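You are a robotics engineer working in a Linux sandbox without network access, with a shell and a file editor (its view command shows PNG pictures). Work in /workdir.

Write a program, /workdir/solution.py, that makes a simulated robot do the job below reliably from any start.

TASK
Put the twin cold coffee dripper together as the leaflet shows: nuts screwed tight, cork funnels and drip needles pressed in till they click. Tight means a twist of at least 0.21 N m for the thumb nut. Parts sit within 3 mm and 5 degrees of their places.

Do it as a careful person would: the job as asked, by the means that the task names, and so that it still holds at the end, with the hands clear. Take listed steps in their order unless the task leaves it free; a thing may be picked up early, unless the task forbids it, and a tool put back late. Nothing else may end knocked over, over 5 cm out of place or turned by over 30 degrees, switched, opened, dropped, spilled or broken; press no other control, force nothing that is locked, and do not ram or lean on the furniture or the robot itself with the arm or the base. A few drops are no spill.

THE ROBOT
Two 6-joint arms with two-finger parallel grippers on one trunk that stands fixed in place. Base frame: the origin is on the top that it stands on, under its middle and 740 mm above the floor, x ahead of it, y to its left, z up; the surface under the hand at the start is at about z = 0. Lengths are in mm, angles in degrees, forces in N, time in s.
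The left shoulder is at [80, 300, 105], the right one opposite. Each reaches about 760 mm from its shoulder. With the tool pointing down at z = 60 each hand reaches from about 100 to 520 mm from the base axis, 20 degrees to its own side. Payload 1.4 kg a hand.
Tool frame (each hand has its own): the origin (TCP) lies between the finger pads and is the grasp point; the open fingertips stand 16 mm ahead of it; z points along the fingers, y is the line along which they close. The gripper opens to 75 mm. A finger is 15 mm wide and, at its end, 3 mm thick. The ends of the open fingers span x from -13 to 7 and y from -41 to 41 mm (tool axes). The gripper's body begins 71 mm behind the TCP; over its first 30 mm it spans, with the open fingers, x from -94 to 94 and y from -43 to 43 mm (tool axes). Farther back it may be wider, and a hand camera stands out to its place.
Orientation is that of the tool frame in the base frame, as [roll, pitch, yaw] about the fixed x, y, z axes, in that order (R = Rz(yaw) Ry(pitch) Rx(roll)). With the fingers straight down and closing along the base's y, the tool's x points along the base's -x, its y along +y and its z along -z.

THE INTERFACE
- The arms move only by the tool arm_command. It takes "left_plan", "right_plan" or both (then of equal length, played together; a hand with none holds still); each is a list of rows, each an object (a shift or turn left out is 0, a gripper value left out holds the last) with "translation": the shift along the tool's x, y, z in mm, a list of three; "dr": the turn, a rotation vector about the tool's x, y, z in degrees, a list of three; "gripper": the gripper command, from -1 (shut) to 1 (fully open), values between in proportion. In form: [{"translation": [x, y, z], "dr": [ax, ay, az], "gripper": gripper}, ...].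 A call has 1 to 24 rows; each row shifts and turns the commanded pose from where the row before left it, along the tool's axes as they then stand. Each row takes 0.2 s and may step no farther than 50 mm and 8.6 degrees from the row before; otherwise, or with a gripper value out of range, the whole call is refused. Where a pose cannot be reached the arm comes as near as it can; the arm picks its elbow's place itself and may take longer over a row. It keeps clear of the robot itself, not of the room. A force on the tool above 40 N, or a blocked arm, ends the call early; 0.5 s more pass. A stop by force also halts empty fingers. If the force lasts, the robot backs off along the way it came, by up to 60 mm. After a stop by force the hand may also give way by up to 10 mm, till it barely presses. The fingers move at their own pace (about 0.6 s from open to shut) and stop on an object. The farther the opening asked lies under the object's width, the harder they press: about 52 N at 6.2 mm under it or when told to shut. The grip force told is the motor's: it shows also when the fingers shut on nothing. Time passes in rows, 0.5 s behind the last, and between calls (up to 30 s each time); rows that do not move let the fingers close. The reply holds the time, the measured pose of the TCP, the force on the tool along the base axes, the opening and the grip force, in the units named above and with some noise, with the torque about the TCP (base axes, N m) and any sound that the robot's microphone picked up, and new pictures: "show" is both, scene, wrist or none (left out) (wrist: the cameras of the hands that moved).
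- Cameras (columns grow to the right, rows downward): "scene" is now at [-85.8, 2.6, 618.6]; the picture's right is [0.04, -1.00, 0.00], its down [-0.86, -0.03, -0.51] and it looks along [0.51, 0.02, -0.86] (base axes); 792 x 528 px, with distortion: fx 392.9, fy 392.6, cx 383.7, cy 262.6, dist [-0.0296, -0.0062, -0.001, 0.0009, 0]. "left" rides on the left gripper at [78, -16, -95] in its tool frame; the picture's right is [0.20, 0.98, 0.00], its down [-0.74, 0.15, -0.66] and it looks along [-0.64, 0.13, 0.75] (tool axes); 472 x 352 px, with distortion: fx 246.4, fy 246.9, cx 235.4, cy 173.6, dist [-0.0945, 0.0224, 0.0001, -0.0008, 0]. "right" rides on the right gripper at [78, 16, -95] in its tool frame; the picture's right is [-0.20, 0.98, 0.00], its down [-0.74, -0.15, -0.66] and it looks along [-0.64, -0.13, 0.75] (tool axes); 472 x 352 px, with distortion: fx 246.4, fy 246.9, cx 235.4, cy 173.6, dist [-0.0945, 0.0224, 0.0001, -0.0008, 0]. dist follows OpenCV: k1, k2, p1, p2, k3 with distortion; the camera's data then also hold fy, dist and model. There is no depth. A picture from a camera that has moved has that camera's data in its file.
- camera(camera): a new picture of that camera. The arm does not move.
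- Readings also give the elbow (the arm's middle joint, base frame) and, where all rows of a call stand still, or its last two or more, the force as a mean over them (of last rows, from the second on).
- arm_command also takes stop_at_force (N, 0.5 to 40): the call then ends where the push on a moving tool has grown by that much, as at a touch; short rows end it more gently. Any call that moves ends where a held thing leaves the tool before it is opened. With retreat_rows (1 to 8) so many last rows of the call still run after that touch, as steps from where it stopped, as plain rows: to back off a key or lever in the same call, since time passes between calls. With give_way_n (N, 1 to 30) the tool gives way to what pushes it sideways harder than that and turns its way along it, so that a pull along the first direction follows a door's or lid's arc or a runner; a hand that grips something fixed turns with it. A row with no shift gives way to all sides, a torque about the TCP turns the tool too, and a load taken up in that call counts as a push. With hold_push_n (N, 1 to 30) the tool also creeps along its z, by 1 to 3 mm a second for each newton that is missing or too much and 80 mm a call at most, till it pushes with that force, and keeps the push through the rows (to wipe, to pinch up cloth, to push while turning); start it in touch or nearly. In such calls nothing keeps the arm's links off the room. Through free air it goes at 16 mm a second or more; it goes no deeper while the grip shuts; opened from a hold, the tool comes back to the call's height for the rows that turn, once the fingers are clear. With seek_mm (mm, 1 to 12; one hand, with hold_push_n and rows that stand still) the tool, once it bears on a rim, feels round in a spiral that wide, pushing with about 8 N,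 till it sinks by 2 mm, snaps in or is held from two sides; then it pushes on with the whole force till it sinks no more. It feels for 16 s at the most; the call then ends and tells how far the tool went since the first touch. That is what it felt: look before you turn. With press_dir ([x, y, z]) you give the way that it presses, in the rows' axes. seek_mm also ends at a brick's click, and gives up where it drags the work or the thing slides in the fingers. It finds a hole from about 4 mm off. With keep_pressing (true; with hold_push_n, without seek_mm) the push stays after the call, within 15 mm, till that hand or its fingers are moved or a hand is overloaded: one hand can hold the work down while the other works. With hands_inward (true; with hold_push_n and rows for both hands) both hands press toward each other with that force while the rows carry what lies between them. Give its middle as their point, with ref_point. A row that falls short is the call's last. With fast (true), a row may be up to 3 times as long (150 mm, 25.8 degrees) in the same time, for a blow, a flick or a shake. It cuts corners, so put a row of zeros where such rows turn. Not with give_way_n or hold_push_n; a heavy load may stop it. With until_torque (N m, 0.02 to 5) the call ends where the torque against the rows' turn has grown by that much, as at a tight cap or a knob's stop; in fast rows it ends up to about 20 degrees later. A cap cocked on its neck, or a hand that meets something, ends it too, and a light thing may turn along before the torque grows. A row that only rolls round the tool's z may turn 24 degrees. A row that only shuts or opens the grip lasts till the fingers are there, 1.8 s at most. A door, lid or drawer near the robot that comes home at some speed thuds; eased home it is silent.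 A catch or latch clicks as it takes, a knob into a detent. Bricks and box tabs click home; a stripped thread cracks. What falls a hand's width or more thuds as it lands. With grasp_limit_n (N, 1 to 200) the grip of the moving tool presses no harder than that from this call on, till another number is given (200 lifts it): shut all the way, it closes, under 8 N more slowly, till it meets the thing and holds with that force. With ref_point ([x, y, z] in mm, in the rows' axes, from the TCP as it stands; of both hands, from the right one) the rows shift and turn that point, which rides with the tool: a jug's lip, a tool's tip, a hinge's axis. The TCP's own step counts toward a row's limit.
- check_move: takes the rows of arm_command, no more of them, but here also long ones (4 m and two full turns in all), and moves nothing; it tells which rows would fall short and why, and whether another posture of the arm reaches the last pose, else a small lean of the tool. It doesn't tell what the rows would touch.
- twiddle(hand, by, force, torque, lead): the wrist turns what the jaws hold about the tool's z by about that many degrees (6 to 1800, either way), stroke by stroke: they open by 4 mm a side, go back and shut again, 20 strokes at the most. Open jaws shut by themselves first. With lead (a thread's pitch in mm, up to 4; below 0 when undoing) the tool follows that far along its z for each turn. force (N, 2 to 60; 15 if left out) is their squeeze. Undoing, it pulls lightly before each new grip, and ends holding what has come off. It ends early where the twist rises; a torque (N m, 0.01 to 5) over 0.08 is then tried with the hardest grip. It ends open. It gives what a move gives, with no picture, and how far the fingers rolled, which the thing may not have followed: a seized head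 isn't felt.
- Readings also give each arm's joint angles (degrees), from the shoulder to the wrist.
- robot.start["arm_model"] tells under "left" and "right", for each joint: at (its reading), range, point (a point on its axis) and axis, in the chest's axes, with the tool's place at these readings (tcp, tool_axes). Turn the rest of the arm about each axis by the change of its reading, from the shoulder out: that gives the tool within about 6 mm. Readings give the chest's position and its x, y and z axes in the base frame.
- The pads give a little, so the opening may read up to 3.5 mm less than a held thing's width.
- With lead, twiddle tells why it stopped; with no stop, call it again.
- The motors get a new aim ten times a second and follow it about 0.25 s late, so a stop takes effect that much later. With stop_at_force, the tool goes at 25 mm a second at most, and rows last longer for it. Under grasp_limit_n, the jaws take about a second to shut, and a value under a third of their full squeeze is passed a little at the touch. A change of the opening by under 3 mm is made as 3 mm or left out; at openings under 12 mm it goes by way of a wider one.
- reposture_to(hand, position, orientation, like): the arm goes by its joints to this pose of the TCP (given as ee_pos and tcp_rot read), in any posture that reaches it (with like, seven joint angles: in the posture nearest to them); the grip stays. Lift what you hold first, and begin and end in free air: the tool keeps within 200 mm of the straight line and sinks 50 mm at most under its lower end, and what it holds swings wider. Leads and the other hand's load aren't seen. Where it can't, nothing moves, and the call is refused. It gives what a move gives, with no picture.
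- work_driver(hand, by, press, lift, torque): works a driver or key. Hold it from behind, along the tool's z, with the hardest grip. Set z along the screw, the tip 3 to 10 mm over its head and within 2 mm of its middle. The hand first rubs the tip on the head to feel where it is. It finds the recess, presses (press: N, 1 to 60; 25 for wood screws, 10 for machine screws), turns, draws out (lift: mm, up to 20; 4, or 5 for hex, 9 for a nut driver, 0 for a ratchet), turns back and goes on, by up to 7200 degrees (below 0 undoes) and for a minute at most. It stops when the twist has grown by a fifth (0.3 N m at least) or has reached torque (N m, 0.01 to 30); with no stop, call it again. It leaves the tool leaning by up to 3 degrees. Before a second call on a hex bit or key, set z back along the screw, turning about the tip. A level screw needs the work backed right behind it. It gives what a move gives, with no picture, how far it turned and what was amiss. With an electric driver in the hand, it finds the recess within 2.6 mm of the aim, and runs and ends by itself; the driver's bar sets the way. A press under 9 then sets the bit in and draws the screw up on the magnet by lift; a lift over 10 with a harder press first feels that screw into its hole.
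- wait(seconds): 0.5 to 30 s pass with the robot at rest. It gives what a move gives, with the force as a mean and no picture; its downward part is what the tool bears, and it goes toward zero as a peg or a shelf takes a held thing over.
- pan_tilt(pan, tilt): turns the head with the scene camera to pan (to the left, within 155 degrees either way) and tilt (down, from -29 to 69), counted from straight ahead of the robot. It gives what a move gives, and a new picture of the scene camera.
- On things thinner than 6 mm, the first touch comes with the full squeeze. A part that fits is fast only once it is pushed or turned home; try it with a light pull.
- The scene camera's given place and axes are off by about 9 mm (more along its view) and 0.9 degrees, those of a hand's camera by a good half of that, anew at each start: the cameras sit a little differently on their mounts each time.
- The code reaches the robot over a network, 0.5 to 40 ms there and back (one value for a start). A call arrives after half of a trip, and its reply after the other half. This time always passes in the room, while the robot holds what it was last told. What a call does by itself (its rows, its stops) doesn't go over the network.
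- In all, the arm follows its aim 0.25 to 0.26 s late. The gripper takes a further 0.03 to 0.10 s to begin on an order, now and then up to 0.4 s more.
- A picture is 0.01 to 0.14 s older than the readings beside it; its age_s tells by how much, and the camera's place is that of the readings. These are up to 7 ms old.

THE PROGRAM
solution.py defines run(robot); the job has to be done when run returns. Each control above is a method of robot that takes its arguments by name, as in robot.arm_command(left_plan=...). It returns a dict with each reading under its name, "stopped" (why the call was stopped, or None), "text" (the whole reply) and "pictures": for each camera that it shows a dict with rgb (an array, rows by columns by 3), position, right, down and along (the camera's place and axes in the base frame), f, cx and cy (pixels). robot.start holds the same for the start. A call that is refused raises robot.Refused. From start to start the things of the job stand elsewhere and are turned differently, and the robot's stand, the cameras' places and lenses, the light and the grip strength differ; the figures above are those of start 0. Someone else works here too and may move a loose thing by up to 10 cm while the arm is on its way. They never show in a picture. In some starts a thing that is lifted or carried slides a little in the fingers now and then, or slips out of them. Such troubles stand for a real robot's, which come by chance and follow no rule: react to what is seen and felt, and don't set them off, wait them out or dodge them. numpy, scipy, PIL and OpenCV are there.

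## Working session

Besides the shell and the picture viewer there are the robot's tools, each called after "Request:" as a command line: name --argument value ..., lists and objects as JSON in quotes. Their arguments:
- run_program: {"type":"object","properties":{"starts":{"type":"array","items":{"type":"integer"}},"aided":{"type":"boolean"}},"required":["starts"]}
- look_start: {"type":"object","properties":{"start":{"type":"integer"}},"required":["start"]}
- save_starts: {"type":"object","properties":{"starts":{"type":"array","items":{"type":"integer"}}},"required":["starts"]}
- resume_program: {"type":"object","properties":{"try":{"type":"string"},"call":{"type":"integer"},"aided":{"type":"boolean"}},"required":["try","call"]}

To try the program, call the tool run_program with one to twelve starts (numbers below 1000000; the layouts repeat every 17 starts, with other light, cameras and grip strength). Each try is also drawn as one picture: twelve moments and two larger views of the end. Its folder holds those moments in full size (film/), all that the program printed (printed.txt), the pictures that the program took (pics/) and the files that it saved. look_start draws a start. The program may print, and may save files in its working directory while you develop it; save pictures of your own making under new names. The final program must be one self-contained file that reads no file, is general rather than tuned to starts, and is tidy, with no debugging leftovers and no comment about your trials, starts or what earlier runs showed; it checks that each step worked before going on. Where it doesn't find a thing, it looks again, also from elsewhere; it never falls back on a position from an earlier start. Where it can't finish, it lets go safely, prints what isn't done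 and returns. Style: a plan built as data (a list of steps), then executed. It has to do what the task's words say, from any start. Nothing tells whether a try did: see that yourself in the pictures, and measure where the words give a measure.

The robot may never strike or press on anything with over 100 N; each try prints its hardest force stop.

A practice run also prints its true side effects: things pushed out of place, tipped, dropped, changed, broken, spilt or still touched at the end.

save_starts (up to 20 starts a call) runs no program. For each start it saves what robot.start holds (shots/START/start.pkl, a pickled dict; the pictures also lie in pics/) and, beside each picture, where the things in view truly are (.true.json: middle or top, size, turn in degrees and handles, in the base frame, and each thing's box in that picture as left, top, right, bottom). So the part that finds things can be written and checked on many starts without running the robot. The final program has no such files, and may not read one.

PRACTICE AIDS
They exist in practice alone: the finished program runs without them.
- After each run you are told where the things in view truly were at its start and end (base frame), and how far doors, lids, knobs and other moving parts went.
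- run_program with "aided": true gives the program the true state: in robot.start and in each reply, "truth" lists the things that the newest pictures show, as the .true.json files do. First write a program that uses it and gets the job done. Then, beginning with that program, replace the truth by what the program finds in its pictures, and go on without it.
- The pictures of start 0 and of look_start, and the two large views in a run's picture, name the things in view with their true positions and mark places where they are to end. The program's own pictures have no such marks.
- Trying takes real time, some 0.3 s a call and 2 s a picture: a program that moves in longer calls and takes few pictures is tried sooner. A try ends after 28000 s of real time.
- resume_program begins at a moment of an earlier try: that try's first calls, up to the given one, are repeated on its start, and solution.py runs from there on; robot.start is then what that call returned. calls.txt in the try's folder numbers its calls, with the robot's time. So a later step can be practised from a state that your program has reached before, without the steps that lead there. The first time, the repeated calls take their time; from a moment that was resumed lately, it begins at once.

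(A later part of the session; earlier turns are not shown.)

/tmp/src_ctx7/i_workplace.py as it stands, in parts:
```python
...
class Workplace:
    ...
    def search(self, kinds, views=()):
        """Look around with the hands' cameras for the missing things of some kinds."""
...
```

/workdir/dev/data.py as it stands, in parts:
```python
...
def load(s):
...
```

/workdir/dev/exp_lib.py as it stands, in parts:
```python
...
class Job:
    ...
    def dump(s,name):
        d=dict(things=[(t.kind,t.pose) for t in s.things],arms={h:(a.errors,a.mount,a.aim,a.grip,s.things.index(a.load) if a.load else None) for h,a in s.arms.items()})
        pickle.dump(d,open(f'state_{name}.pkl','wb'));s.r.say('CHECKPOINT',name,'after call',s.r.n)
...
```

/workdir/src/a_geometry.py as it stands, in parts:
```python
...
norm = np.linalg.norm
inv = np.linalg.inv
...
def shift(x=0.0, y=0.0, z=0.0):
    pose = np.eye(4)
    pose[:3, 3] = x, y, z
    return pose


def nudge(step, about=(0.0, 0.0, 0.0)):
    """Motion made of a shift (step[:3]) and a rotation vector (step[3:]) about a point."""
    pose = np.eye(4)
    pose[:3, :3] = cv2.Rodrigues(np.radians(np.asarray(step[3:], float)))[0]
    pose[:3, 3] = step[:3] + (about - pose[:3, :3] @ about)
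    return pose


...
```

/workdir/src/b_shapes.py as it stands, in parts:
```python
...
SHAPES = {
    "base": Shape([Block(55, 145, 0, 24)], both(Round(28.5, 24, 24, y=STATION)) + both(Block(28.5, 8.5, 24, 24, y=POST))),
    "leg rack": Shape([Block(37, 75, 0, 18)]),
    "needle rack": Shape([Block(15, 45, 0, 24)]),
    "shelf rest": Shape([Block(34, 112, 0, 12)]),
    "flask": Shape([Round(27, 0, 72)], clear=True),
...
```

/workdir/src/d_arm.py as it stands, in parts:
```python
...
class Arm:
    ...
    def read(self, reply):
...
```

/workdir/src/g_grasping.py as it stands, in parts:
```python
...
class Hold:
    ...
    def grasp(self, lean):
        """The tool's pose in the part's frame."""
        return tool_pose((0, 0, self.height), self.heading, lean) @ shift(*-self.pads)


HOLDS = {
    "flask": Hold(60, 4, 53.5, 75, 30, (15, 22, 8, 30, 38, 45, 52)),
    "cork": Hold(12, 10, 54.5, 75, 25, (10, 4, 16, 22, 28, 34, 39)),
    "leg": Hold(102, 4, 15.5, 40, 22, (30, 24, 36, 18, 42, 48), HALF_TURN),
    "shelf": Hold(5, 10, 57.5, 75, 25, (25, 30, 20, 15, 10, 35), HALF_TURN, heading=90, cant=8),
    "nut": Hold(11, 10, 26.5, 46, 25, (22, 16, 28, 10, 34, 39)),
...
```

```bash
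cd /workdir && cat src/z_*.py; cat dev/harness.py; cat dev/lib.py; cat dev/ed.py; cat dev/sum.py; ls dev; ls runs | tail -30; free -m
```

```text
def run(robot):
    job, plan = Job(robot), build_plan()
    try:
        job.survey()
        while plan:
            job.attempt(plan[0])
            plan.pop(0)
    except Trouble as trouble:
        print(f"Stopped, because {trouble}. Not done: {', '.join(map(str, plan))}.")
    if job.world.clutter:
        job.withdraw()
import pickle,time,sys,os,traceback
np.set_printoptions(precision=2,suppress=True,linewidth=250)
NAMES={'coffee flask':'flask','cork funnel':'cork','dripper leg':'leg','dripper shelf':'shelf','thumb nut':'nut','grounds cup':'cup','mesh filter':'filter','water tank':'tank','drip needle':'needle','tank lid':'lid'}
class Log:
    def __init__(s,r,n=0): s.r=r; s.start=r.start; s.Refused=r.Refused; s.f=open('log.txt','w'); s.n=n; s.k=0; s.t0=time.time(); s.truth=[]; s.clock=0; s.y0=0
    def __getattr__(s,n):
        def f(**k):
            t=time.time()
            try: o=getattr(s.r,n)(**k)
            except s.r.Refused as e: s.say('  REFUSED',n,e);raise
            s.n+=1;s.clock=o.get('clock',s.clock)
            if o.get('pictures'): s.truth=o.get('truth',[])
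            h='left' if 'left_plan' in k or k.get('hand')=='left' or k.get('camera')=='left' else 'right'
            extra={a:b for a,b in o.items() if not a.startswith(('left_','right_','chest','head','text','truth','pictures','clock','left joints','right joints')) and b is not None}
            s.say(f"  #{s.n} {n} {h} t={o.get('clock')} real={time.time()-t:.1f} rows={len(k.get(h+'_plan',[]))} F={o.get(h+'_contact_force')} w={o.get(h+'_grip_width')} {extra or ''}")
            return o
        return f
    def say(s,*a): print(*[round(x,2) if isinstance(x,float) else x for x in a],file=s.f,flush=True)
def draw(view,things,others=None,S=2,col=(0,255,0),img=None):
    if img is None: img=cv2.resize(view.rgb,None,fx=S,fy=S,interpolation=cv2.INTER_CUBIC)
    for t in things:
        P,_=view.visible_edges(t,things if others is None else others,5)
        for u in view.project(P): cv2.circle(img,tuple(np.round(((u+.5)*S-.5)*8).astype(int)),7,col,-1,cv2.LINE_AA,3)
    return img
class Pk(pickle.Pickler):
    def persistent_id(s,o):
        if o is LOG: return ('log',)
        if isinstance(o,type) and globals().get(o.__name__) is o and o.__module__==Thing.__module__: return ('cls',o.__name__)
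        if isinstance(o,Shape):
            for k,v in SHAPES.items():
                if v is o: return ('shape',k)
        if isinstance(o,View): return ('none',)
class Upk(pickle.Unpickler):
    def persistent_load(s,p): return LOG if p[0]=='log' else globals()[p[1]] if p[0]=='cls' else SHAPES[p[1]] if p[0]=='shape' else None
def DEV(tag,*a):
    if tag=='view':
        name,view,things,others=a;LOG.k+=1;f=f'v{LOG.k:03d}_{name}.jpg';cv2.imwrite(f,np.ascontiguousarray(draw(view,things,others)[...,::-1]),[1,88]);LOG.say('   pic',f)
    elif tag=='truth':
        arm,th=a;c=[t for t in LOG.truth if NAMES.get(t['name'])==th.kind];mid=apply(th.pose,[0,0,th.shape.height/2])
        if c:
            t=min(c,key=lambda t:norm(np.array(t['centre'])-mid));LOG.say('   truth',th.kind,t['centre'],t['foot_top_z'],'tilt',t['tilt'],'yaw',t['yaw'],'| believed-true',mid[:2]-t['centre'][:2],round(th.foot[2]-t['foot_top_z'][0],1),'tilt',round(tilt_of(th.pose),1))
    elif tag=='world':
        LOG.y0=a[0].world.base.foot[1]
        for t in a[0].world.things: LOG.say('   thing',t.kind,t.foot,round(yaw_of(t.pose),1))
        for x in a[0].arms: LOG.say('   errors',x.name,x.errors)
    elif tag=='step':
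        job,step=a;f=f'state_{LOG.n}.pkl';c=job.world.clutter;c.field=c.field.astype(np.float16);Pk(open(f,'wb')).dump((job,step));c.field=c.field.astype(float)
        LOG.say('STEP',str(step),f,'sim',LOG.clock,'real',round(time.time()-LOG.t0))
    else: LOG.say(tag,*a)
_run=run
def run(robot):
    global LOG
    conf=eval(open('/workdir/dev/conf.txt').read());LOG=Log(robot)
    try:
        if conf.get('resume'):
            LOG.n=int(conf['resume'].split('_')[-1][:-4]);job,step=Upk(open('/workdir/runs/'+conf['resume'],'rb')).load();job.world.clutter.field=job.world.clutter.field.astype(float)
            plan=build_plan();plan=plan[plan.index(step):][:conf.get('steps',99)]
            if conf.get('exp'): exec(open('/workdir/dev/'+conf['exp']).read(),dict(globals(),job=job,step=step))
            else:
                for st in plan: job.attempt(st)
                job.withdraw()
        else:
            if conf.get('steps'):
                full=build_plan();globals()['build_plan']=lambda:full[:conf['steps']]
            _run(LOG)
    except Exception: LOG.say('CRASH',traceback.format_exc());print('CRASH',traceback.format_exc()[-300:])
    if not conf.get('resume'): LOG.pan_tilt(pan=float(np.degrees(np.arctan2(LOG.y0,450))),tilt=48.)
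    LOG.say('FINAL',[(NAMES.get(t['name'],t['name']),t['centre'],t['tilt']) for t in LOG.truth])
    LOG.say('END sim',LOG.clock,'real',round(time.time()-LOG.t0),'cpu',round(time.process_time()))
import glob,pickle,sys,time,json,os
def DEV(*a): pass
for _f in sorted(glob.glob('/workdir/src/[a-y]_*.py')): exec(compile(open(_f).read(),_f,'exec'))
np.set_printoptions(precision=2,suppress=True,linewidth=200)
NAMES={'coffee flask':'flask','cork funnel':'cork','dripper leg':'leg','dripper shelf':'shelf','thumb nut':'nut','grounds cup':'cup','mesh filter':'filter','water tank':'tank','drip needle':'needle','tank lid':'lid'}
class Fake:
    def __init__(s,start): s.start=start
def draw(view,things,others=None,S=2,col=(0,255,0),img=None):
    if img is None: img=cv2.resize(view.rgb,None,fx=S,fy=S,interpolation=cv2.INTER_CUBIC)
    for t in things:
        P,_=view.visible_edges(t,things if others is None else others)
        for u in view.project(P): cv2.circle(img,tuple(np.round(((u+.5)*S-.5)*8).astype(int)),7,col,-1,cv2.LINE_AA,3)
    return img
def save(f,img): cv2.imwrite(f,np.ascontiguousarray(img[...,::-1]))
def grid(ims,cols):
    h=max(i.shape[0] for i in ims);w=max(i.shape[1] for i in ims);M=np.zeros((h*((len(ims)+cols-1)//cols),w*cols,3),np.uint8)
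    for k,i in enumerate(ims): M[k//cols*h:k//cols*h+i.shape[0],k%cols*w:k%cols*w+i.shape[1]]=i
    return M
def sub(f,a,b,n=1):
    f=f if '/' in f else __import__('glob').glob(f'/workdir/src/{f}_*.py')[0]
    s=open(f).read();assert s.count(a)>=1,(f,a);assert n!=1 or s.count(a)==1,(f,a,s.count(a));open(f,'w').write(s.replace(a,b))
def between(f,a,b,new):
    f=f if '/' in f else __import__('glob').glob(f'/workdir/src/{f}_*.py')[0]
    s=open(f).read();assert s.count(a)==1,(f,a,s.count(a));i=s.index(a);j=s.index(b,i+1) if b else len(s);open(f,'w').write(s[:i]+new+s[j:])
import sys,glob,re
for f in sorted(glob.glob(f'/workdir/runs/{sys.argv[1]}*/log.txt'),key=lambda f:int(re.search(r'start(\d+)',f)[1])):
    L=open(f).read().splitlines();print('==',f.split('/')[-2],L[-1]);step='survey';cnt={}
    for l in L:
        if l.startswith('STEP'): step=' '.join(l.split()[1:-4]).replace('the ','')
        elif l.startswith(('TROUBLE','lost','stage ','CRASH','  REFUSED','NOTE')): print('   ',step,'|',l[:170])
        elif l.startswith('goal'): cnt[step]=cnt.get(step,0)+1
        elif l.startswith('  #') and 'heard' in l and 'snap' not in l: print('   ',step,'|',l[:150])
    many={k.rsplit(' ',1)[0]:v for k,v in cnt.items() if v>(2 if any(x in k for x in('tank','needle','lid')) else 1)}
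    if many: print('    pecks',many)
ba.py
ba1.py
ba2.py
ba3.py
ba4.py
ba5.py
body.pkl
build.py
cal0.pkl
cal0b.pkl
cal0c.pkl
conf.txt
data.py
e1.py
e10.py
e2.py
e3.py
e4.py
e5.py
e6.py
e7.py
e8.py
e9.py
ed.py
exp_lib.py
fing.py
harness.py
headcal.pkl
hints0.pkl
hints1.pkl
hints10.pkl
hints11.pkl
hints12.pkl
hints13.pkl
hints14.pkl
hints15.pkl
hints16.pkl
hints2.pkl
hints3.pkl
hints4.pkl
hints5.pkl
hints6.pkl
hints7.pkl
hints8.pkl
hints9.pkl
ik.py
kin.py
last.sh
lib.py
mont.py
pecks.py
plot.py
probe_base.py
probe_lib.py
rel.py
selfhit.pkl
show.sh
sum.py
surv0.pkl
surv1.pkl
surv10.pkl
surv11.pkl
surv12.pkl
surv13.pkl
surv14.pkl
surv15.pkl
surv16.pkl
surv2.pkl
surv3.pkl
surv4.pkl
surv5.pkl
surv6.pkl
surv7.pkl
surv8.pkl
surv9.pkl
t1.py
t2.py
t3.py
t4.py
t5.py
t6.py
vis.py
x1.py
x2.py
035_start14
035_start15
035_start16
035_start9
036_start1
037_start1
038_start1
039_start0
039_start1
039_start2
039_start3
039_start4
039_start5
039_start6
039_start7
040_start5
041_start5
042_start0
043_start0
043_start10
043_start11
043_start12
043_start13
043_start14
043_start15
043_start16
043_start2
043_start5
043_start8
043_start9
               total        used        free      shared  buff/cache   available
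Mem:            3984         366        3168          13         676        3618
Swap:              0           0           0
```

View /workdir/start0/pics/000_scene.png

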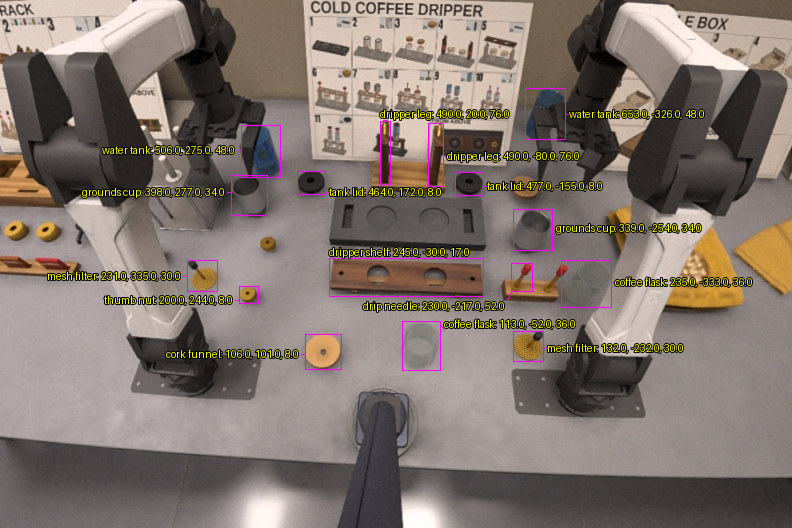

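```bash
cd /workdir && python3 dev/sum.py 043 | cut -c1-220 | awk 'NR<=140'; cat dev/show.sh
```

```text
== 043_start0 gripped 15.3 [ 0.07 -1.05 -0.02  0.14  0.14  0.02]
== 043_start2 END sim 1332.2 real 2487 cpu 91
    fit left cork state_67.pkl | lost cork [160.33 246.45  -0.  ]
    press right cork state_113.pkl | TROUBLE press the right cork the cork sits askew
    press right cork state_132.pkl | TROUBLE press the right cork the cork sits askew
    pecks {'fit shelf': 2}
== 043_start5 END sim 496.3 real 851 cpu 81
    fit right cork state_76.pkl | TROUBLE fit the right cork the cork sits askew
    fit right cork state_91.pkl | lost cork [371.07 210.03  81.1 ]
    fit right cork state_91.pkl | TROUBLE fit the right cork no cork is to be found
== 043_start8 END sim 1221.2 real 2241 cpu 81
    pecks {'fit right nut': 2}
== 043_start9 END sim 1083.2 real 2234 cpu 93
    fit right leg state_114.pkl | TROUBLE fit the right leg the leg does not go in
    fit right leg state_158.pkl | TROUBLE fit the right leg the leg does not go in
    fit right leg state_203.pkl | TROUBLE fit the right leg the leg does not go in
    fit right nut state_360.pkl | TROUBLE fit the right nut the left arm fell short
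    fit left cup state_425.pkl |   #433 arm_command left t=893.5 real=4.3 rows=14 F=[0.1, 1.2, 0.6] w=0.0 {'stopped': 'stopped in row 6 (left hand): the held thing left the tool; the 
    fit left cup state_425.pkl | TROUBLE fit the left cup the left arm was stopped in row 6 (left hand): the held thing left the tool; the commanded pose is now the measured one
    fit left cup state_425.pkl | lost cup [265.36 437.46 155.72]
    fit right cup state_451.pkl | TROUBLE fit the right cup no cup is to be found
    pecks {'fit right leg': 6}
== 043_start10    pic v139_inhand.jpg
    pecks {'fit right nut': 6}
== 043_start11 END sim 766.5 real 1404 cpu 57
    tighten right nut state_268.pkl | TROUBLE tighten the right nut the fingers lost the nut
    tighten right nut state_280.pkl | TROUBLE tighten the right nut the fingers lost the nut
    tighten right nut state_289.pkl | TROUBLE tighten the right nut the fingers lost the nut
    tighten right nut state_297.pkl | TROUBLE tighten the right nut the fingers lost the nut
    tighten right nut state_305.pkl | TROUBLE tighten the right nut the fingers lost the nut
    tighten right nut state_316.pkl | TROUBLE tighten the right nut the fingers lost the nut
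    tighten right nut state_325.pkl | TROUBLE tighten the right nut the fingers lost the nut
    tighten right nut state_336.pkl | TROUBLE tighten the right nut the fingers lost the nut
    pecks {'fit right leg': 4, 'fit shelf': 2}
== 043_start12 END sim 300.9 real 403 cpu 44
    fit left flask state_23.pkl | lost flask [535.   364.81   0.  ]
    fit left flask state_23.pkl | TROUBLE fit the left flask the left arm was stopped in row 10 (left hand): the held thing left the tool; the commanded pose is now the measured one
    fit left flask state_23.pkl | lost flask [465.41 274.86  97.02]
    fit right flask state_53.pkl | TROUBLE fit the right flask no flask is to be found
== 043_start13 END sim 1492.6 real 2856 cpu 97
    fit left leg state_98.pkl | TROUBLE fit the left leg the leg does not go in
    fit left leg state_152.pkl | TROUBLE fit the left leg the leg does not go in
    fit left leg state_205.pkl | TROUBLE fit the left leg the leg does not go in
    fit left leg state_257.pkl | TROUBLE fit the left leg the leg does not go in
    fit left leg state_309.pkl | TROUBLE fit the left leg the leg does not go in
    pecks {'fit left leg': 4}
== 043_start14 END sim 325.5 real 679 cpu 48
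    fit shelf state_138.pkl | TROUBLE fit the shelf the left arm was stopped in row 6 (left hand): the held thing left the tool; the commanded pose is now the measured one
    fit shelf state_138.pkl | lost shelf [257.91 272.11  65.67]
    fit shelf state_146.pkl | TROUBLE fit the shelf no shelf is to be found
== 043_start15 END sim 1205.0 real 2441 cpu 82
    pecks {'fit right leg': 6, 'fit right nut': 2, 'fit left needle': 3, 'fit right needle': 3}
== 043_start16 END sim 912.3 real 1855 cpu 67
    fit right nut state_214.pkl | lost nut [141.1  278.54  -0.  ]
    fit right tank state_386.pkl | lost tank [629.58  -5.88   0.  ]
    fit right tank state_386.pkl | CRASH Traceback (most recent call last):
    pecks {'fit left leg': 2, 'fit right nut': 3}
#!/bin/bash
# show.sh RUN 'from pattern' NLINES
grep -A$3 -m1 -- "$2" /workdir/runs/$1/log.txt | sed 's/  */ /g; s/arm_command //; s/ real=[0-9.]*//' | cut -c1-${4:-190}
```

```bash
cd /workdir && for r in 043_start12 043_start9 043_start14 039_start4; do echo == $r; grep -n -B22 -m1 "left the fingers" runs/$r/log.txt | cut -c1-210; done
```

```text
== 043_start12
== 043_start9
== 043_start14
== 039_start4
```

```bash
cd /workdir && for r in 043_start12 043_start9 043_start14 039_start4; do echo == $r; grep -B12 -A6 -m1 "held thing left" runs/$r/log.txt | sed 's/  */ /g; s/arm_command //; s/ real=[0-9.]*//' | cut -c1-240; done; grep -c SLID runs/043*/log.txt runs/039*/log.txt
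```

```text
== 043_start12
review tank [567.17 457.79 0. ] [ 0.29 -3.12 0. ] 0.64
review lid [483.68 204.86 0. ] [-1.09 1.59 -0. ] 0.87
 pic v012_approach.jpg
 #31 left t=115.8 rows=8 F=[-0.5, -0.2, 1.9] w=74.9 
review flask [486.46 273.36 0. ] [3.01 1.29 0. ] 0.29
pinpoint [-1.03 -0.2 0.23 -0. ]
 pic v013_look.jpg
 truth flask [485.0, 264.0, 36.0] [0.0, 72.0] tilt 0 yaw -133.0 | believed-true [ 3.44 10.46] 0.2 tilt 0.0
 #32 left t=117.1 rows=3 F=[0.9, 0.2, 2.7] w=74.9 
 #33 left t=117.8 rows=1 F=[1.0, -1.1, 1.3] w=74.9 
 #34 left t=119.5 rows=5 F=[-1.6, -0.5, 1.6] w=53.5 
gripped 53.5 [ 0.48 0.59 0.73 -0.06 0.43 -0.02]
 #35 left t=121.9 rows=11 F=[2.3, -1.0, 0.4] w=0.0 {'stopped': 'stopped in row 10 (left hand): the held thing left the tool; the commanded pose is now the measured one', 'stopped in row 10 (left hand)': 'the held thing left the tool; the co
TROUBLE fit the left flask the left arm was stopped in row 10 (left hand): the held thing left the tool; the commanded pose is now the measured one
 #36 reposture_to left t=122.6 rows=0 F=[0.3, -0.1, -1.2] w=0.0 
lost flask [465.41 274.86 97.02]
 #37 left t=124.2 rows=4 F=[0.0, 0.4, -0.4] w=34.1 
STEP fit the left flask state_37.pkl sim 124.2 real 176
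take flask [ 405.73 -123.79 0. ] left 55.05 30.0 -50.0
== 043_start9
 truth cup [130.0, 560.0, 34.0] [0.0, 68.0] tilt 0 yaw 94.0 | believed-true [-11.51 -1.55] 1.2 tilt 0.0
 #428 left t=884.4 rows=3 F=[-0.6, 0.8, 1.2] w=74.9 
 #429 left t=885.3 rows=1 F=[-0.9, -0.5, 1.1] w=74.9 
 #430 left t=886.1 rows=1 F=[-0.2, 0.3, 0.3] w=74.9 
 #431 left t=888.0 rows=5 F=[-1.0, 0.0, 0.9] w=52.8 
gripped 52.8 [-0.55 0.21 -0.85 0.08 0.18 0.16]
 #432 left t=890.9 rows=11 F=[-0.9, 0.1, -2.8] w=52.8 
inhand [-0.28 0.05 -0.27 -0.18 0.2 0.1 ] 0.63 [ 0.06 -0.07 -1.42 -0.24 -0.75 0.13] 0.61
 truth cup [120.0, 517.0, 135.0] [100.0, 170.0] tilt 2 yaw 94.0 | believed-true [-9.76 -2.48] 2.0 tilt 1.3
 pic v155_inhand.jpg
bring 29.27 10.05
route 2 [ 3.4 -7.67 89.37 69.05 -1.07 -6.88]
 #433 left t=893.5 rows=14 F=[0.1, 1.2, 0.6] w=0.0 {'stopped': 'stopped in row 6 (left hand): the held thing left the tool; the commanded pose is now the measured one', 'heard': 'thud', 'stopped in row 6 (left hand)': 'the held thing left t
TROUBLE fit the left cup the left arm was stopped in row 6 (left hand): the held thing left the tool; the commanded pose is now the measured one
 #434 reposture_to left t=894.5 rows=0 F=[1.4, 0.3, 0.1] w=0.0 
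lost cup [265.36 437.46 155.72]
 #435 left t=896.2 rows=4 F=[0.2, 0.2, 0.1] w=33.9 
STEP fit the left cup state_435.pkl sim 896.2 real 2003
take cup [579.24 2.07 -0. ] left 31.1 42.0 -10.0
== 043_start14
review shelf [255.49 262.11 12. ] [0.46 2.07 0. ] 0.77
review nut [190.29 245.74 0. ] [0.18 0.35 0. ] 0.8
 pic v060_approach.jpg
 #140 left t=304.1 rows=8 F=[-0.5, 0.7, 1.7] w=75.0 
review shelf [255.95 264.18 12. ] [-0.1 -2.21 0. ] 0.5
pinpoint [-0.09 0.94 0.57 0.09]
 pic v061_look.jpg
 truth shelf [245.0, 270.0, 17.0] [12.0, 22.0] tilt 0 yaw -90.0 | believed-true [10.78 -7.09] 0.6 tilt 0.0
 #141 left t=305.7 rows=3 F=[-0.4, -0.4, 1.2] w=75.0 
 #142 left t=306.6 rows=1 F=[-0.7, 0.9, 1.8] w=75.0 
 #143 left t=308.5 rows=5 F=[-1.6, 1.4, 0.7] w=57.3 
gripped 57.3 [-0.94 0.07 -1.03 -0.38 -0.2 0.16]
 #144 left t=310.9 rows=10 F=[0.6, 0.1, 0.1] w=0.0 {'stopped': 'stopped in row 6 (left hand): the held thing left the tool; the commanded pose is now the measured one', 'stopped in row 6 (left hand)': 'the held thing left the tool; the comm
TROUBLE fit the shelf the left arm was stopped in row 6 (left hand): the held thing left the tool; the commanded pose is now the measured one
 #145 reposture_to left t=311.8 rows=0 F=[-0.2, -0.4, -0.4] w=0.0 
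lost shelf [257.91 272.11 65.67]
 #146 left t=313.5 rows=4 F=[0.1, -0.6, 0.3] w=34.1 
STEP fit the shelf state_146.pkl sim 313.5 real 667
TROUBLE fit the shelf no shelf is to be found
== 039_start4
 #27 left t=101.6 rows=3 F=[0.9, 0.0, 4.8] w=74.9 
 #28 left t=102.3 rows=1 F=[-1.4, -0.4, 8.4] w=74.8 
 #29 left t=103.0 rows=1 F=[-3.2, -0.1, 8.8] w=74.8 
 #30 left t=103.8 rows=1 F=[-3.8, -1.1, 12.1] w=74.8 
 #31 left t=105.5 rows=5 F=[-4.3, -1.0, 10.0] w=53.3 
gripped 53.3 [ 2.78 -5.55 1.83 1.84 0.74 0.59]
 #32 left t=108.3 rows=11 F=[0.0, -0.7, -1.8] w=53.2 
inhand [ 0.38 -0.21 0.07 0.62 -0.45 -0.18] 0.5 [-1.22 -0.58 0.96 0.46 1.2 -0.16] 0.47
 truth flask [248.0, 269.0, 127.0] [89.0, 166.0] tilt 4 yaw 178.0 | believed-true [2.52 7.49] 1.4 tilt 3.5
 pic v010_inhand.jpg
bring 29.32 -49.57
route 2 [-45.27 20.56 70.6 64.89 2.31 3.29]
 #33 left t=110.1 rows=12 F=[-0.4, 1.5, 0.0] w=0.0 {'stopped': 'stopped in row 4 (left hand): the held thing left the tool; the commanded pose is now the measured one', 'heard': 'thud', 'stopped in row 4 (left hand)': 'the held thing left t
TROUBLE fit the left flask the left arm was stopped: stopped in row 4 (left hand): the held thing left the tool; the commanded pose is now the measured one
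 #34 reposture_to left t=110.8 rows=0 F=[0.4, -0.2, 0.7] w=0.0 
lost flask [288.09 251. 132.47]
 #35 left t=112.4 rows=4 F=[0.0, -0.4, 0.6] w=34.1 
STEP fit the left flask state_35.pkl sim 112.4 real 147
take flask [ 173.29 -208.64 0. ] left 56.9 22.0 -80.0
runs/043_start0/log.txt:3
runs/043_start10/log.txt:8
runs/043_start11/log.txt:3
runs/043_start12/log.txt:0
runs/043_start13/log.txt:6
runs/043_start14/log.txt:4
runs/043_start15/log.txt:9
runs/043_start16/log.txt:6
runs/043_start2/log.txt:11
runs/043_start5/log.txt:5
runs/043_start8/log.txt:5
runs/043_start9/log.txt:2
runs/039_start0/log.txt:3
runs/039_start1/log.txt:6
runs/039_start2/log.txt:2
runs/039_start3/log.txt:10
runs/039_start4/log.txt:1
runs/039_start5/log.txt:0
runs/039_start6/log.txt:12
runs/039_start7/log.txt:11
```

```bash
cd /workdir && grep -A25 CRASH runs/043_start16/log.txt | cut -c1-200; for r in runs/043*; do echo $r; grep -h -B3 -A1 SLID $r/log.txt | grep -v "#" | sed 's/  */ /g' | cut -c1-200 | head -12; done
```

```text
CRASH Traceback (most recent call last):
  File "solution.py", line 2196, in run
    _run(LOG)
    ~~~~^^^^^
  File "solution.py", line 2124, in run
    job.attempt(plan[0])
    ~~~~~~~~~~~^^^^^^^^^
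  File "solution.py", line 2101, in attempt
    return getattr(self, step.action)(step)
           ~~~~~~~~~~~~~~~~~~~~~~~~~~^^^^^^
  File "solution.py", line 1910, in fit
    self.fetch(self.seat_berth(step))
    ~~~~~~~~~~^^^^^^^^^^^^^^^^^^^^^^^
  File "solution.py", line 1760, in fetch
    if carry and self.take(carry, look_around=attempt < 3):
                 ~~~~~~~~~^^^^^^^^^^^^^^^^^^^^^^^^^^^^^^^^
  File "solution.py", line 1790, in take
    as_known = world.review(views[0], [thing] + near)
  File "solution.py", line 1258, in review
    if view.unhidden(apply(thing.pose, LOOKS[thing.kind].probes), others).mean() < 0.7:
       ~~~~~~~~~~~~~^^^^^^^^^^^^^^^^^^^^^^^^^^^^^^^^^^^^^^^^^^^^^^^^^^^^^
  File "solution.py", line 388, in unhidden
    keep = self.shows(points)
  File "solution.py", line 385, in shows
    return inside & (self.masked[index[..., 1], index[..., 0]] == 0)
                     ~~~~~~~~~~~^^^^^^^^^^^^^^^^^^^^^^^^^^^^^^
runs/043_start0
inhand [ 0.46 -0.3 0.03 0.06 0.48 -0.02] 0.32 [-4.37 -0.37 2.04 -0.2 -1.23 0.05] 0.43
 truth flask [106.0, -77.0, 141.0] [103.0, 178.0] tilt 2 yaw -65.0 | believed-true [5.16 9.18] -1.1 tilt 1.5
SLID [ 2.2 5.59 -0.97]
 pic v010_inhand.jpg
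--
inhand [-0.05 -0.11 0.03 -0.01 0.08 0.01] 0.21 [ 8.28 0.32 -1.56 -0.02 -2.25 -0.02] 0.35
 truth flask [330.0, 1.0, 146.0] [106.0, 187.0] tilt 9 yaw -115.0 | believed-true [16.22 5.69] 1.4 tilt 9.3
SLID [-5.71 -1.67 -1.11]
 pic v011_inhand.jpg
inhand [-0.03 -0.65 -0.67 0.15 0.08 -0.07] 0.34 [-2.65 -0.65 -3.42 -0.42 4.6 0.06] 0.59
 truth flask [363.0, 20.0, 73.0] [35.0, 111.0] tilt 3 yaw -116.0 | believed-true [7.97 2.46] -3.6 tilt 0.1
SLID [-2.71 -1.14 4.39]
runs/043_start10
inhand [ 0.62 0.13 -0.54 0.37 -0.03 -0.1 ] 0.23 [ 0.34 -0.85 -1.71 -0.11 1.27 0.03] 0.38
 truth flask [352.0, -47.0, 147.0] [111.0, 183.0] tilt 0 yaw -174.0 | believed-true [-1.27 -3.86] -1.5 tilt 0.3
SLID [-1.11 -1.91 1.57]
 pic v019_inhand.jpg
--
inhand [ 0.02 -0.08 -0.07 0. -0.41 -0. ] 0.11 [-1.59 0.24 3.63 -0.05 12.94 0.05] 0.38
 truth nut [179.0, 257.0, 102.0] [94.0, 110.0] tilt 1 yaw -141.0 | believed-true [-4.99 -9.24] 0.3 tilt 0.8
SLID [-0.26 0.27 -1.36]
 pic v077_inhand.jpg
--
inhand [ 0.11 -0.18 0.04 -0.02 0.01 0.04] 0.3 [-6.13 0.29 -0.28 -0.04 -1.84 0.02] 0.62
 truth nut [343.0, -113.0, 193.0] [181.0, 204.0] tilt 12 yaw 169.0 | believed-true [-2.31 -7.11] 3.1 tilt 1.2
runs/043_start11
inhand [ 0.49 0.27 -0.77 -0.13 0.45 0.04] 0.46 [-0.04 0.63 -0.82 0.08 1.28 -0.02] 0.57
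 truth flask [345.0, -47.0, 139.0] [98.0, 180.0] tilt 9 yaw 94.0 | believed-true [ 7.16 -11.61] 4.7 tilt 8.9
SLID [-0.62 1.6 0.58]
 pic v019_inhand.jpg
inhand [ 1.03 0.01 -0.42 0.37 1.19 -0.12] 0.24 [ 2.49 0.16 4.73 0.47 0.72 -0.14] 0.61
 truth flask [368.0, -75.0, 64.0] [28.0, 100.0] tilt 0 yaw 95.0 | believed-true [ 7.48 -11.62] 4.6 tilt 0.2
SLID [-1.4 1.17 -5.24]
 pic v020_inhand.jpg
--
inhand [-0.22 0.1 -0.29 -0.07 -0.39 0.05] 0.42 [-4.39 0.17 4.68 -0.13 -1.03 0.09] 0.56
 truth nut [355.0, -129.0, 197.0] [189.0, 206.0] tilt 0 yaw -170.0 | believed-true [ 7.27 -11.09] 0.2 tilt 0.2
SLID [ 4.32 -4.79 -1.39]
runs/043_start12
runs/043_start13
inhand [ 0.1 0.11 -0.2 0.53 -0.07 0.07] 0.62 [-0.06 0.91 -1.71 -1.04 -2.23 -1.54] 0.8
 truth leg [441.0, 318.0, 170.0] [97.0, 243.0] tilt 2 yaw -90.0 | believed-true [1.57 8.25] -0.1 tilt 1.9
SLID [3.17 1.25 1.51]
 pic v044_inhand.jpg
--
inhand [ 0.07 0.38 -0.13 -0.53 0.03 -0.24] 0.53 [ 5.59 -0.5 4.36 1.02 5.78 1.06] 0.72
 truth leg [356.0, 385.0, 96.0] [21.0, 171.0] tilt 7 yaw -92.0 | believed-true [6.01 5.42] 9.6 tilt 0.4
SLID [-12.97 -0.81 -5.87]
 pic v140_inhand.jpg
--
inhand [-0.18 -0.15 -0.02 -0.2 -0.17 0.18] 0.33 [ 2.25 0.18 -2.51 -0.26 -1.4 0.24] 0.73
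 truth tank [503.0, 512.0, 144.0] [93.0, 196.0] tilt 8 yaw -169.0 | believed-true [-2.54 7.86] 5.6 tilt 8.4
runs/043_start14
inhand [ 0.37 -0.05 -0.47 -0.06 -0.02 0.02] 0.37 [ 1.56 0.03 -2.44 -0.08 -0.8 0.02] 0.51
 truth flask [369.0, 322.0, 73.0] [37.0, 109.0] tilt 0 yaw -27.0 | believed-true [13.16 -8.63] -2.4 tilt 0.1
SLID [-1.31 0.13 1.95]
 pic v014_inhand.jpg
--
inhand [-0.17 -0.22 -0.23 -0.13 -0.56 0.03] 0.17 [-3.18 0.9 1.39 -0.16 -0.91 0.04] 0.34
 truth flask [346.0, 67.0, 134.0] [96.0, 171.0] tilt 2 yaw 1.0 | believed-true [ 13.89 -10.13] -0.6 tilt 1.9
SLID [ 4.44 -0.49 -0.64]
 pic v020_inhand.jpg
--
inhand [-0.36 0.3 0.1 0.1 -0.11 -0.04] 0.2 [ 6.8 -0.31 -4.92 0.51 0.35 -0.11] 0.4
 truth flask [340.0, 225.0, 147.0] [110.0, 184.0] tilt 2 yaw 11.0 | believed-true [19.64 -7.99] -2.8 tilt 1.0
runs/043_start15
inhand [ 0.02 -0.1 -0.55 -0.17 0.8 0.05] 0.33 [ 0.93 0.99 -1.83 -0.16 1.31 0.04] 0.5
 truth flask [176.0, 406.0, 142.0] [105.0, 178.0] tilt 1 yaw -37.0 | believed-true [-0.5 8.36] -0.7 tilt 1.0
SLID [-2.02 -2.11 1.57]
 pic v010_inhand.jpg
--
inhand [-0.04 0.34 -0.3 -0.25 0.51 -0.08] 0.4 [ 5.19 0.1 5.48 -0.24 9.25 0.67] 0.73
 truth leg [374.0, 54.0, 92.0] [16.0, 167.0] tilt 9 yaw -90.0 | believed-true [5.76 2.41] 11.0 tilt 2.0
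SLID [-17.7 0.99 -6.58]
 pic v060_inhand.jpg
--
inhand [ 0.49 -0.26 0.38 -0.01 0.48 0. ] 0.46 [-3.91 -0.51 9.35 0.05 12.33 -0.06] 0.56
 truth nut [166.0, 264.0, 8.0] [0.0, 16.0] tilt 0 yaw 162.0 | believed-true [181.46 24.55] 185.4 tilt 0.9
runs/043_start16
inhand [ 0.32 0.12 0.23 -0.14 0.14 0.04] 0.26 [ 0.71 0.6 -2.7 -0.07 1.09 0.01] 0.4
 truth flask [130.0, -10.0, 135.0] [98.0, 172.0] tilt 2 yaw 81.0 | believed-true [-0.16 -2.64] 1.1 tilt 1.5
SLID [0.24 2.49 2.5 ]
 pic v010_inhand.jpg
--
inhand [ 0.98 -0.04 -1.22 -0.21 -0.54 0.12] 0.37 [ 5.14 0.16 -3.13 -0.12 -6.26 0.06] 0.46
 truth flask [274.0, 597.0, 133.0] [95.0, 170.0] tilt 2 yaw 8.0 | believed-true [-1.53 5.75] 0.6 tilt 2.2
SLID [-0.29 0.35 0.46]
 pic v018_inhand.jpg
--
inhand [-0.27 -0.02 0.01 -0.09 0.26 0.04] 0.48 [-2.64 0.31 0.65 -0.13 5.16 0.1 ] 0.61
 truth flask [369.0, 219.0, 72.0] [33.0, 112.0] tilt 6 yaw -92.0 | believed-true [-2.2 3.1] 2.0 tilt 0.3
runs/043_start2
inhand [ 0.02 0.26 -0.13 -0.17 0.62 0.07] 0.19 [ 1.79 -0.32 -2.03 0.1 0.69 -0.04] 0.3
 truth flask [333.0, 80.0, 143.0] [102.0, 185.0] tilt 9 yaw 83.0 | believed-true [2.99 0.67] 5.6 tilt 8.8
SLID [-1.76 -2.81 0.71]
 pic v017_inhand.jpg
--
inhand [-0.08 0.11 0.18 -0.07 -0.32 0.07] 0.06 [-2.78 -0.23 2.01 0.21 -1.01 -0.22] 0.24
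 truth flask [595.0, -232.0, 128.0] [91.0, 165.0] tilt 2 yaw 113.0 | believed-true [-4.43 -0.97] 1.3 tilt 1.8
SLID [ 4.45 -0.5 0.42]
 pic v024_inhand.jpg
--
inhand [-0.33 -0.05 0.11 0.22 -1.09 -0.18] 0.4 [-4.17 0.75 5.07 0.27 -2.17 -0.2 ] 0.59
 truth cork [109.0, -90.0, 101.0] [92.0, 109.0] tilt 1 yaw -79.0 | believed-true [-1.49 -2.41] 3.1 tilt 1.6
runs/043_start5
inhand [-0.5 -0.29 -0.71 0.07 0.13 -0.01] 0.36 [ 2.16 0.55 -3.97 -0.55 1.07 0.14] 0.48
 truth flask [128.0, 452.0, 142.0] [105.0, 178.0] tilt 1 yaw -121.0 | believed-true [ 1.81 -3.23] -1.9 tilt 0.8
SLID [-1.14 -4.14 3.36]
 pic v010_inhand.jpg
--
inhand [ 0.34 -0.05 -0.25 0.02 0.72 -0.01] 0.21 [-5.96 1.04 4.6 -0.62 -2.2 0.34] 0.29
 truth flask [333.0, -2.0, 132.0] [95.0, 169.0] tilt 2 yaw 31.0 | believed-true [ 4.03 -11.74] -0.8 tilt 2.2
SLID [ 6.44 -7.46 -1.33]
 pic v018_inhand.jpg
--
inhand [ 0.08 -0.01 0.06 -0.15 -0.57 0.08] 0.16 [ 0.44 -0.35 5.79 0.03 10.05 0.04] 0.26
 truth flask [315.0, 226.0, 145.0] [107.0, 183.0] tilt 3 yaw 79.0 | believed-true [14.12 -8.26] -2.3 tilt 1.0
runs/043_start8
inhand [ 0.23 0.21 0.15 0.26 0.35 -0.07] 0.37 [ 1.89 -0.02 -2.92 0.21 -0.75 -0.05] 0.52
 truth flask [301.0, -185.0, 142.0] [105.0, 178.0] tilt 1 yaw -175.0 | believed-true [3.09 1.21] -2.1 tilt 1.0
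SLID [-1.59 -0.83 2.38]
 pic v018_inhand.jpg
--
inhand [-0.31 -0.12 0. 0.03 0.16 -0.02] 0.12 [ 5.81 -0.18 -8.25 -0.28 -0.06 0.2 ] 0.82
 truth tank [129.0, -60.0, 151.0] [95.0, 207.0] tilt 18 yaw 118.0 | believed-true [-8.44 -2.08] 10.8 tilt 18.1
SLID [9.11 2.51 3.4 ]
 pic v135_inhand.jpg
--
inhand [-0.38 0.81 -0.36 0.04 -0.04 -0.03] 0.42 [ 2.38 0.3 -4.97 0.2 1.57 -0.24] 0.61
 truth needle [230.0, -117.0, 52.0] [8.0, 96.0] tilt 0 yaw 90.0 | believed-true [-22.64 9.08] 96.2 tilt 0.1
runs/043_start9
inhand [-0.07 0.16 -0.15 0.21 0.16 -0.06] 0.32 [ 2.14 0.03 -1.6 0.07 -0.95 -0.02] 0.41
 truth flask [297.0, 63.0, 134.0] [97.0, 171.0] tilt 2 yaw 12.0 | believed-true [-3.71 -3.47] -0.7 tilt 1.8
SLID [-1.15 0.91 1.03]
 pic v013_inhand.jpg
--
inhand [ 0.44 0.23 0.04 -0.04 1.87 0.11] 0.71 [ 1.72 0.25 2.4 -0.04 2.78 0.02] 0.85
 truth leg [368.0, 156.0, 102.0] [29.0, 175.0] tilt 3 yaw -91.0 | believed-true [-4.36 1.42] 3.9 tilt 0.4
SLID [-5.16 0.31 -2.88]
 pic v119_inhand.jpg
```

```bash
cd /workdir && ls runs/043_start13 | head -20; ls runs/043_start13/pics | head -12; ls runs/043_start13/pics | wc -l; cat runs/043_start13/pics/$(ls runs/043_start13/pics | grep json | sed -n 20p); head -5 runs/043_start13/calls.txt; sed -n 98,112p runs/043_start13/calls.txt | cut -c1-150; dev/show.sh 043_start13 "STEP fit the left leg" 45; du -sh runs; df -h /workdir | tail -1
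```

```text
calls.txt
film
film.png
log.txt
pics
printed.txt
solution.py
state_152.pkl
state_20.pkl
state_205.pkl
state_257.pkl
state_309.pkl
state_34.pkl
state_363.pkl
state_396.pkl
state_411.pkl
state_427.pkl
state_443.pkl
state_48.pkl
state_486.pkl
000_left.json
000_left.png
000_right.json
000_right.png
000_scene.json
000_scene.png
009_scene.json
009_scene.png
010_scene.json
010_scene.png
011_scene.json
011_scene.png
406
{"position": [43.9, 163.9, 168.3], "right": [0.8564, 0.5096, -0.0832], "down": [0.336, -0.4276, 0.8392], "along": [0.3921, -0.7466, -0.5374], "f": 246.4, "cx": 235.4, "cy": 173.6, "fy": 246.9, "dist": [-0.0945, 0.0224, 0.0001, -0.0008, 0], "model": "radial", "age_s": 0.035}1 1.0 s reposture_to
2 6.3 s arm_command
3 7.0 s arm_command
4 8.0 s reposture_to
5 13.3 s arm_command
98 216.7 s arm_command
99 218.5 s arm_command
100 220.8 s arm_command
101 222.1 s arm_command
102 222.8 s arm_command
103 224.6 s arm_command
104 227.1 s arm_command
105 231.9 s arm_command
106 234.1 s arm_command
107 235.9 s arm_command
108 237.2 s arm_command
109 238.3 s arm_command
110 239.2 s arm_command
111 240.5 s arm_command
112 242.3 s arm_command
STEP fit the left leg state_98.pkl sim 216.7 real 316
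take leg [490.33 325.97 4. ] left 57.44 30.0 0.8
route 1 [ 3.34 7.19 78.59 62.34 1.97 2.69]
 #99 left t=218.5 rows=6 F=[-0.6, -0.2, -0.4] w=39.8 
review leg [490.33 325.97 4. ] [-0.73 1.84 0. ] 0.68
review lid [479.7 405.21 -0. ] [-1.89 0.88 0. ] 0.82
 pic v042_approach.jpg
 #100 left t=220.8 rows=8 F=[-0.1, -0.9, 1.2] w=39.8 
review leg [489.6 327.81 4. ] [-0.91 -0.63 0. ] 0.64
pinpoint [ 2.01 0.26 -1.51 0.01]
 pic v043_look.jpg
 truth leg [490.0, 320.0, 76.0] [4.0, 148.0] tilt 0 yaw -90.0 | believed-true [0.7 7.46] -1.5 tilt 0.0
 #101 left t=222.1 rows=3 F=[0.0, 0.0, 1.2] w=39.8 
 #102 left t=222.8 rows=1 F=[-1.1, 0.4, 1.5] w=39.8 
 #103 left t=224.6 rows=5 F=[-1.4, -0.2, 1.0] w=15.4 
gripped 15.4 [-1.03 0.3 -0.42 0.22 0.08 0.05]
 #104 left t=227.1 rows=10 F=[0.1, -1.0, -2.6] w=15.4 
inhand [ 0.1 0.11 -0.2 0.53 -0.07 0.07] 0.62 [-0.06 0.91 -1.71 -1.04 -2.23 -1.54] 0.8
 truth leg [441.0, 318.0, 170.0] [97.0, 243.0] tilt 2 yaw -90.0 | believed-true [1.57 8.25] -0.1 tilt 1.9
SLID [3.17 1.25 1.51]
 pic v044_inhand.jpg
bring 26.96 -1.41
route 3 [ 21.29 -10.93 95.06 68.23 11.12 20.78]
 #105 left t=231.9 rows=20 F=[0.3, 0.2, 1.3] w=15.4 
inhand [ 0.64 0.28 -0.26 -0.48 0.62 -0.22] 0.81 [ 2.14 0.49 3.01 -0.4 2.14 -0.55] 0.86
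 truth leg [323.0, 384.0, 179.0] [106.0, 253.0] tilt 3 yaw -92.0 | believed-true [2.13 6.59] 5.2 tilt 0.4
 pic v045_inhand.jpg
 #106 left t=234.1 rows=8 F=[-1.3, 0.1, 1.5] w=15.4 
inhand [ 0.5 0.27 0.43 -0.48 0.56 -0.23] 0.78 [ 1.61 0.39 3.17 -0.43 1.51 -0.37] 0.81
 truth leg [365.0, 384.0, 104.0] [31.0, 177.0] tilt 3 yaw -92.0 | believed-true [2.57 6.29] 4.8 tilt 0.3
 pic v046_inhand.jpg
locate [-1.62 -0.06 -0.15 -0.04 -0.23 -0.06] 0.91 {('flask', 50.0): array([ 0.37, -0.91])}
 pic v047_seat.jpg
goal [0. 0. 0.] [-1.62 -0.06 -0.16 -0.04 -0.23 -0.06]
 #107 left t=235.9 rows=4 F=[0.2, 0.2, 0.2] w=15.4 
poise [-2.77 -0.47 1.83]
 #108 left t=237.2 rows=4 F=[0.5, 0.7, 0.1] w=15.4 
poise [-0.48 -0.15 -0.42]
 #109 left t=238.3 rows=3 F=[0.7, 1.6, 8.0] w=15.4 
shove 6 18.8
 #110 left t=239.2 rows=1 F=[-2.9, 0.5, 9.4] w=15.4 
lower [ 0.73 1.43 17.83 0.41 -0.86 0.09] 10 12.5
 #111 left t=240.5 rows=4 F=[-2.4, -0.1, -2.5] w=15.4 
inhand [ 0.14 0.22 -0.5 -0.45 0.55 -0.2 ] 0.75 [ 1.66 0.36 3.24 -0.4 1.77 -0.36] 0.78
 truth leg [365.0, 384.0, 98.0] [25.0, 172.0] tilt 3 yaw -92.0 | believed-true [2.51 5.83] 5.1 tilt 0.2
 pic v048_inhand.jpg
2.3G	runs
/dev/vda        252G  4.2G   77G   6% /
```

```bash
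cd /workdir
cat > dev/inhand_data.py <<'E'
exec(open('/workdir/dev/lib.py').read())
import re
class Upk(pickle.Unpickler):
    def persistent_load(s,p): return None if p[0]=='log' else globals()[p[1]] if p[0]=='cls' else SHAPES[p[1]] if p[0]=='shape' else None
def nums(s): return np.array([float(x) for x in re.findall(r'-?\d+\.?\d*(?:e-?\d+)?',s)])
def picture(run,n,cam):
    p=json.load(open(f'{run}/pics/{n:03d}_{cam}.json'));p['rgb']=cv2.imread(f'{run}/pics/{n:03d}_{cam}.png')[...,::-1].copy();return p
if __name__=='__main__':
  out=[]
  for run in sorted(sum([glob.glob(f'/workdir/runs/{p}_*') for p in sys.argv[1:]],[])):
    L=open(run+'/log.txt').read().splitlines();st=sorted(glob.glob(run+'/state_*.pkl'))
    if not st: continue
    job,_=Upk(open(st[0],'rb')).load();mounts={a.name:a.mount for a in job.arms};carry=0
    for i,l in enumerate(L):
        if l.startswith('  #'):
            n=int(l.split()[0][1:]);m=re.search(r' w=([\d.]+)',l)
            if m: w=float(m[1])
        elif l.startswith('take '):
            kind=l.split()[1];t=l.split(']')[1].split();hand=t[0];lean=float(t[2]);hold=HOLDS[kind]
        elif l.startswith('gripped'):
            slip=nums(l)[1:];g0=nudge(slip*[1,0,1,0,1,0],hold.pads)@inv(hold.grasp(lean));g=g0;k=0;carry+=1;pecked=0
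        elif l.startswith('lower'): pecked+=1
        elif l.startswith('inhand'):
            v=nums(l);err=None
            if L[i+1].startswith('   truth'):
                t=nums(L[i+1]);err=t[-2],t[5],t[-1]
                if norm(t[-4:-2])>45: err=None
            p=json.load(open(f'{run}/pics/{n:03d}_{hand}.json'))
            up=mounts[hand][:3,:3]@np.array([p['right'][2],p['down'][2],p['along'][2]])
            d=dict(run=run,n=n,hand=hand,kind=kind,lean=lean,w=w,mount=mounts[hand],g0=g0,g=g,k=k,carry=carry,up=up,pecked=pecked,
                   dz=None if err is None else err[0]+(g0-g)[:3,3]@up,tilt=None if err is None else err[1],btilt=None if err is None else err[2])
            out.append(d);k+=1
            if any(x.startswith('SLID') for x in L[i+1:i+3]): g=shift(*hold.pads)@nudge(v[7:13])@shift(*-hold.pads)@g
  pickle.dump(out,open('/workdir/dev/inhand.pkl','wb'));print(len(out))
E
export OMP_NUM_THREADS=1 OPENBLAS_NUM_THREADS=1; sed -i 's#\[a-y\]_#[a-y]_#' dev/lib.py; python3 dev/inhand_data.py 039 043 && python3 - <<'E'
import pickle,itertools,numpy as np
D=pickle.load(open('/workdir/dev/inhand.pkl','rb'))
for key,g in itertools.groupby(D,lambda d:(d['run'][-11:],d['carry'],d['kind'],d['lean'])):
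    g=list(g);dz=[d['dz'] for d in g if d['dz'] is not None]
    if dz and (max(map(abs,dz))>3.6 or max(abs(d['tilt']-d['btilt']) for d in g if d['dz'] is not None)>3.4):
        print(key,' '.join('-' if d['dz'] is None else f"{'*' if d['pecked'] else ''}{d['dz']:.0f}/{d['tilt']:.0f},{d['btilt']:.0f}" for d in g[:9]))
print(len(set((d['run'],d['carry']) for d in D)))
E
```

```text
Traceback (most recent call last):
  File "/workdir/dev/inhand_data.py", line 28, in <module>
    p=json.load(open(f'{run}/pics/{n:03d}_{hand}.json'))
                ~~~~^^^^^^^^^^^^^^^^^^^^^^^^^^^^^^^^^^^
FileNotFoundError: [Errno 2] No such file or directory: '/workdir/runs/039_start0/pics/027_right.json'
```

```bash
cd /workdir && ls runs/039_start0/pics | sed -n 1,60p | tr '\n' ' '; echo; grep -n "^inhand" -B3 runs/039_start0/log.txt | head -8 | cut -c1-150; ls runs/043_start13/pics | grep png | sed -n 1,70p | tr '\n' ' '; grep -c . runs/043_start13/calls.txt; grep -c "  #" runs/043_start13/log.txt
```

```text
000_left.json 000_left.png 000_right.json 000_right.png 000_scene.json 000_scene.png 009_scene.json 009_scene.png 010_scene.json 010_scene.png 011_scene.json 011_scene.png 014_left.json 014_left.png 017_left.json 017_left.png 018_left.json 018_left.png 025_right.json 025_right.png 026_right.json 026_right.png 028_right.json 028_right.png 030_right.json 030_right.png 032_right.json 032_right.png 037_right.json 037_right.png 038_right.json 038_right.png 040_right.json 040_right.png 047_right.json 047_right.png 049_right.json 049_right.png 050_right.json 050_right.png 051_right.json 051_right.png 056_right.json 056_right.png 058_right.json 058_right.png 059_right.json 059_right.png 070_right.json 070_right.png 071_right.json 071_right.png 073_right.json 073_right.png 077_right.json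 077_right.png 079_right.json 079_right.png 080_right.json 080_right.png 
97-  #25 arm_command right t=88.8 real=2.7 rows=5 F=[-0.3, -0.2, 0.2] w=53.5 
98-gripped 53.5 [-0.71  0.04 -0.93  0.33  0.    0.25]
99-  #26 arm_command right t=91.5 real=6.1 rows=11 F=[0.6, -0.8, -2.4] w=53.5 
100:inhand [ 0.68 -0.23 -0.37  0.32 -0.05 -0.08] 0.3 [-4.47 -0.41  2.67 -0.36 -1.58  0.09] 0.48
--
104-bring 29.06 29.35
105-route 2 [47.72 18.89 71.68 64.68  3.62 11.27]
106-  #27 arm_command right t=94.4 real=4.9 rows=11 F=[-0.4, -1.4, -2.1] w=53.5 
000_left.png 000_right.png 000_scene.png 009_scene.png 010_scene.png 011_scene.png 016_right.png 020_right.png 021_right.png 026_left.png 028_left.png 029_left.png 031_left.png 033_left.png 038_left.png 039_left.png 041_left.png 048_left.png 050_left.png 051_left.png 056_left.png 058_left.png 059_left.png 066_left.png 068_left.png 069_left.png 074_left.png 075_left.png 077_left.png 082_left.png 085_left.png 096_left.png 097_left.png 099_left.png 103_left.png 104_left.png 106_left.png 112_left.png 115_left.png 125_left.png 126_left.png 127_left.png 132_left.png 133_left.png 134_left.png 140_left.png 144_left.png 150_left.png 154_left.png 163_left.png 170_left.png 176_left.png 182_left.png 185_left.png 186_left.png 187_left.png 193_left.png 198_left.png 206_left.png 212_left.png 220_left.png 227_left.png 231_left.png 240_left.png 242_left.png 243_left.png 244_left.png 252_left.png 256_left.png 264_left.png 772
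772
```

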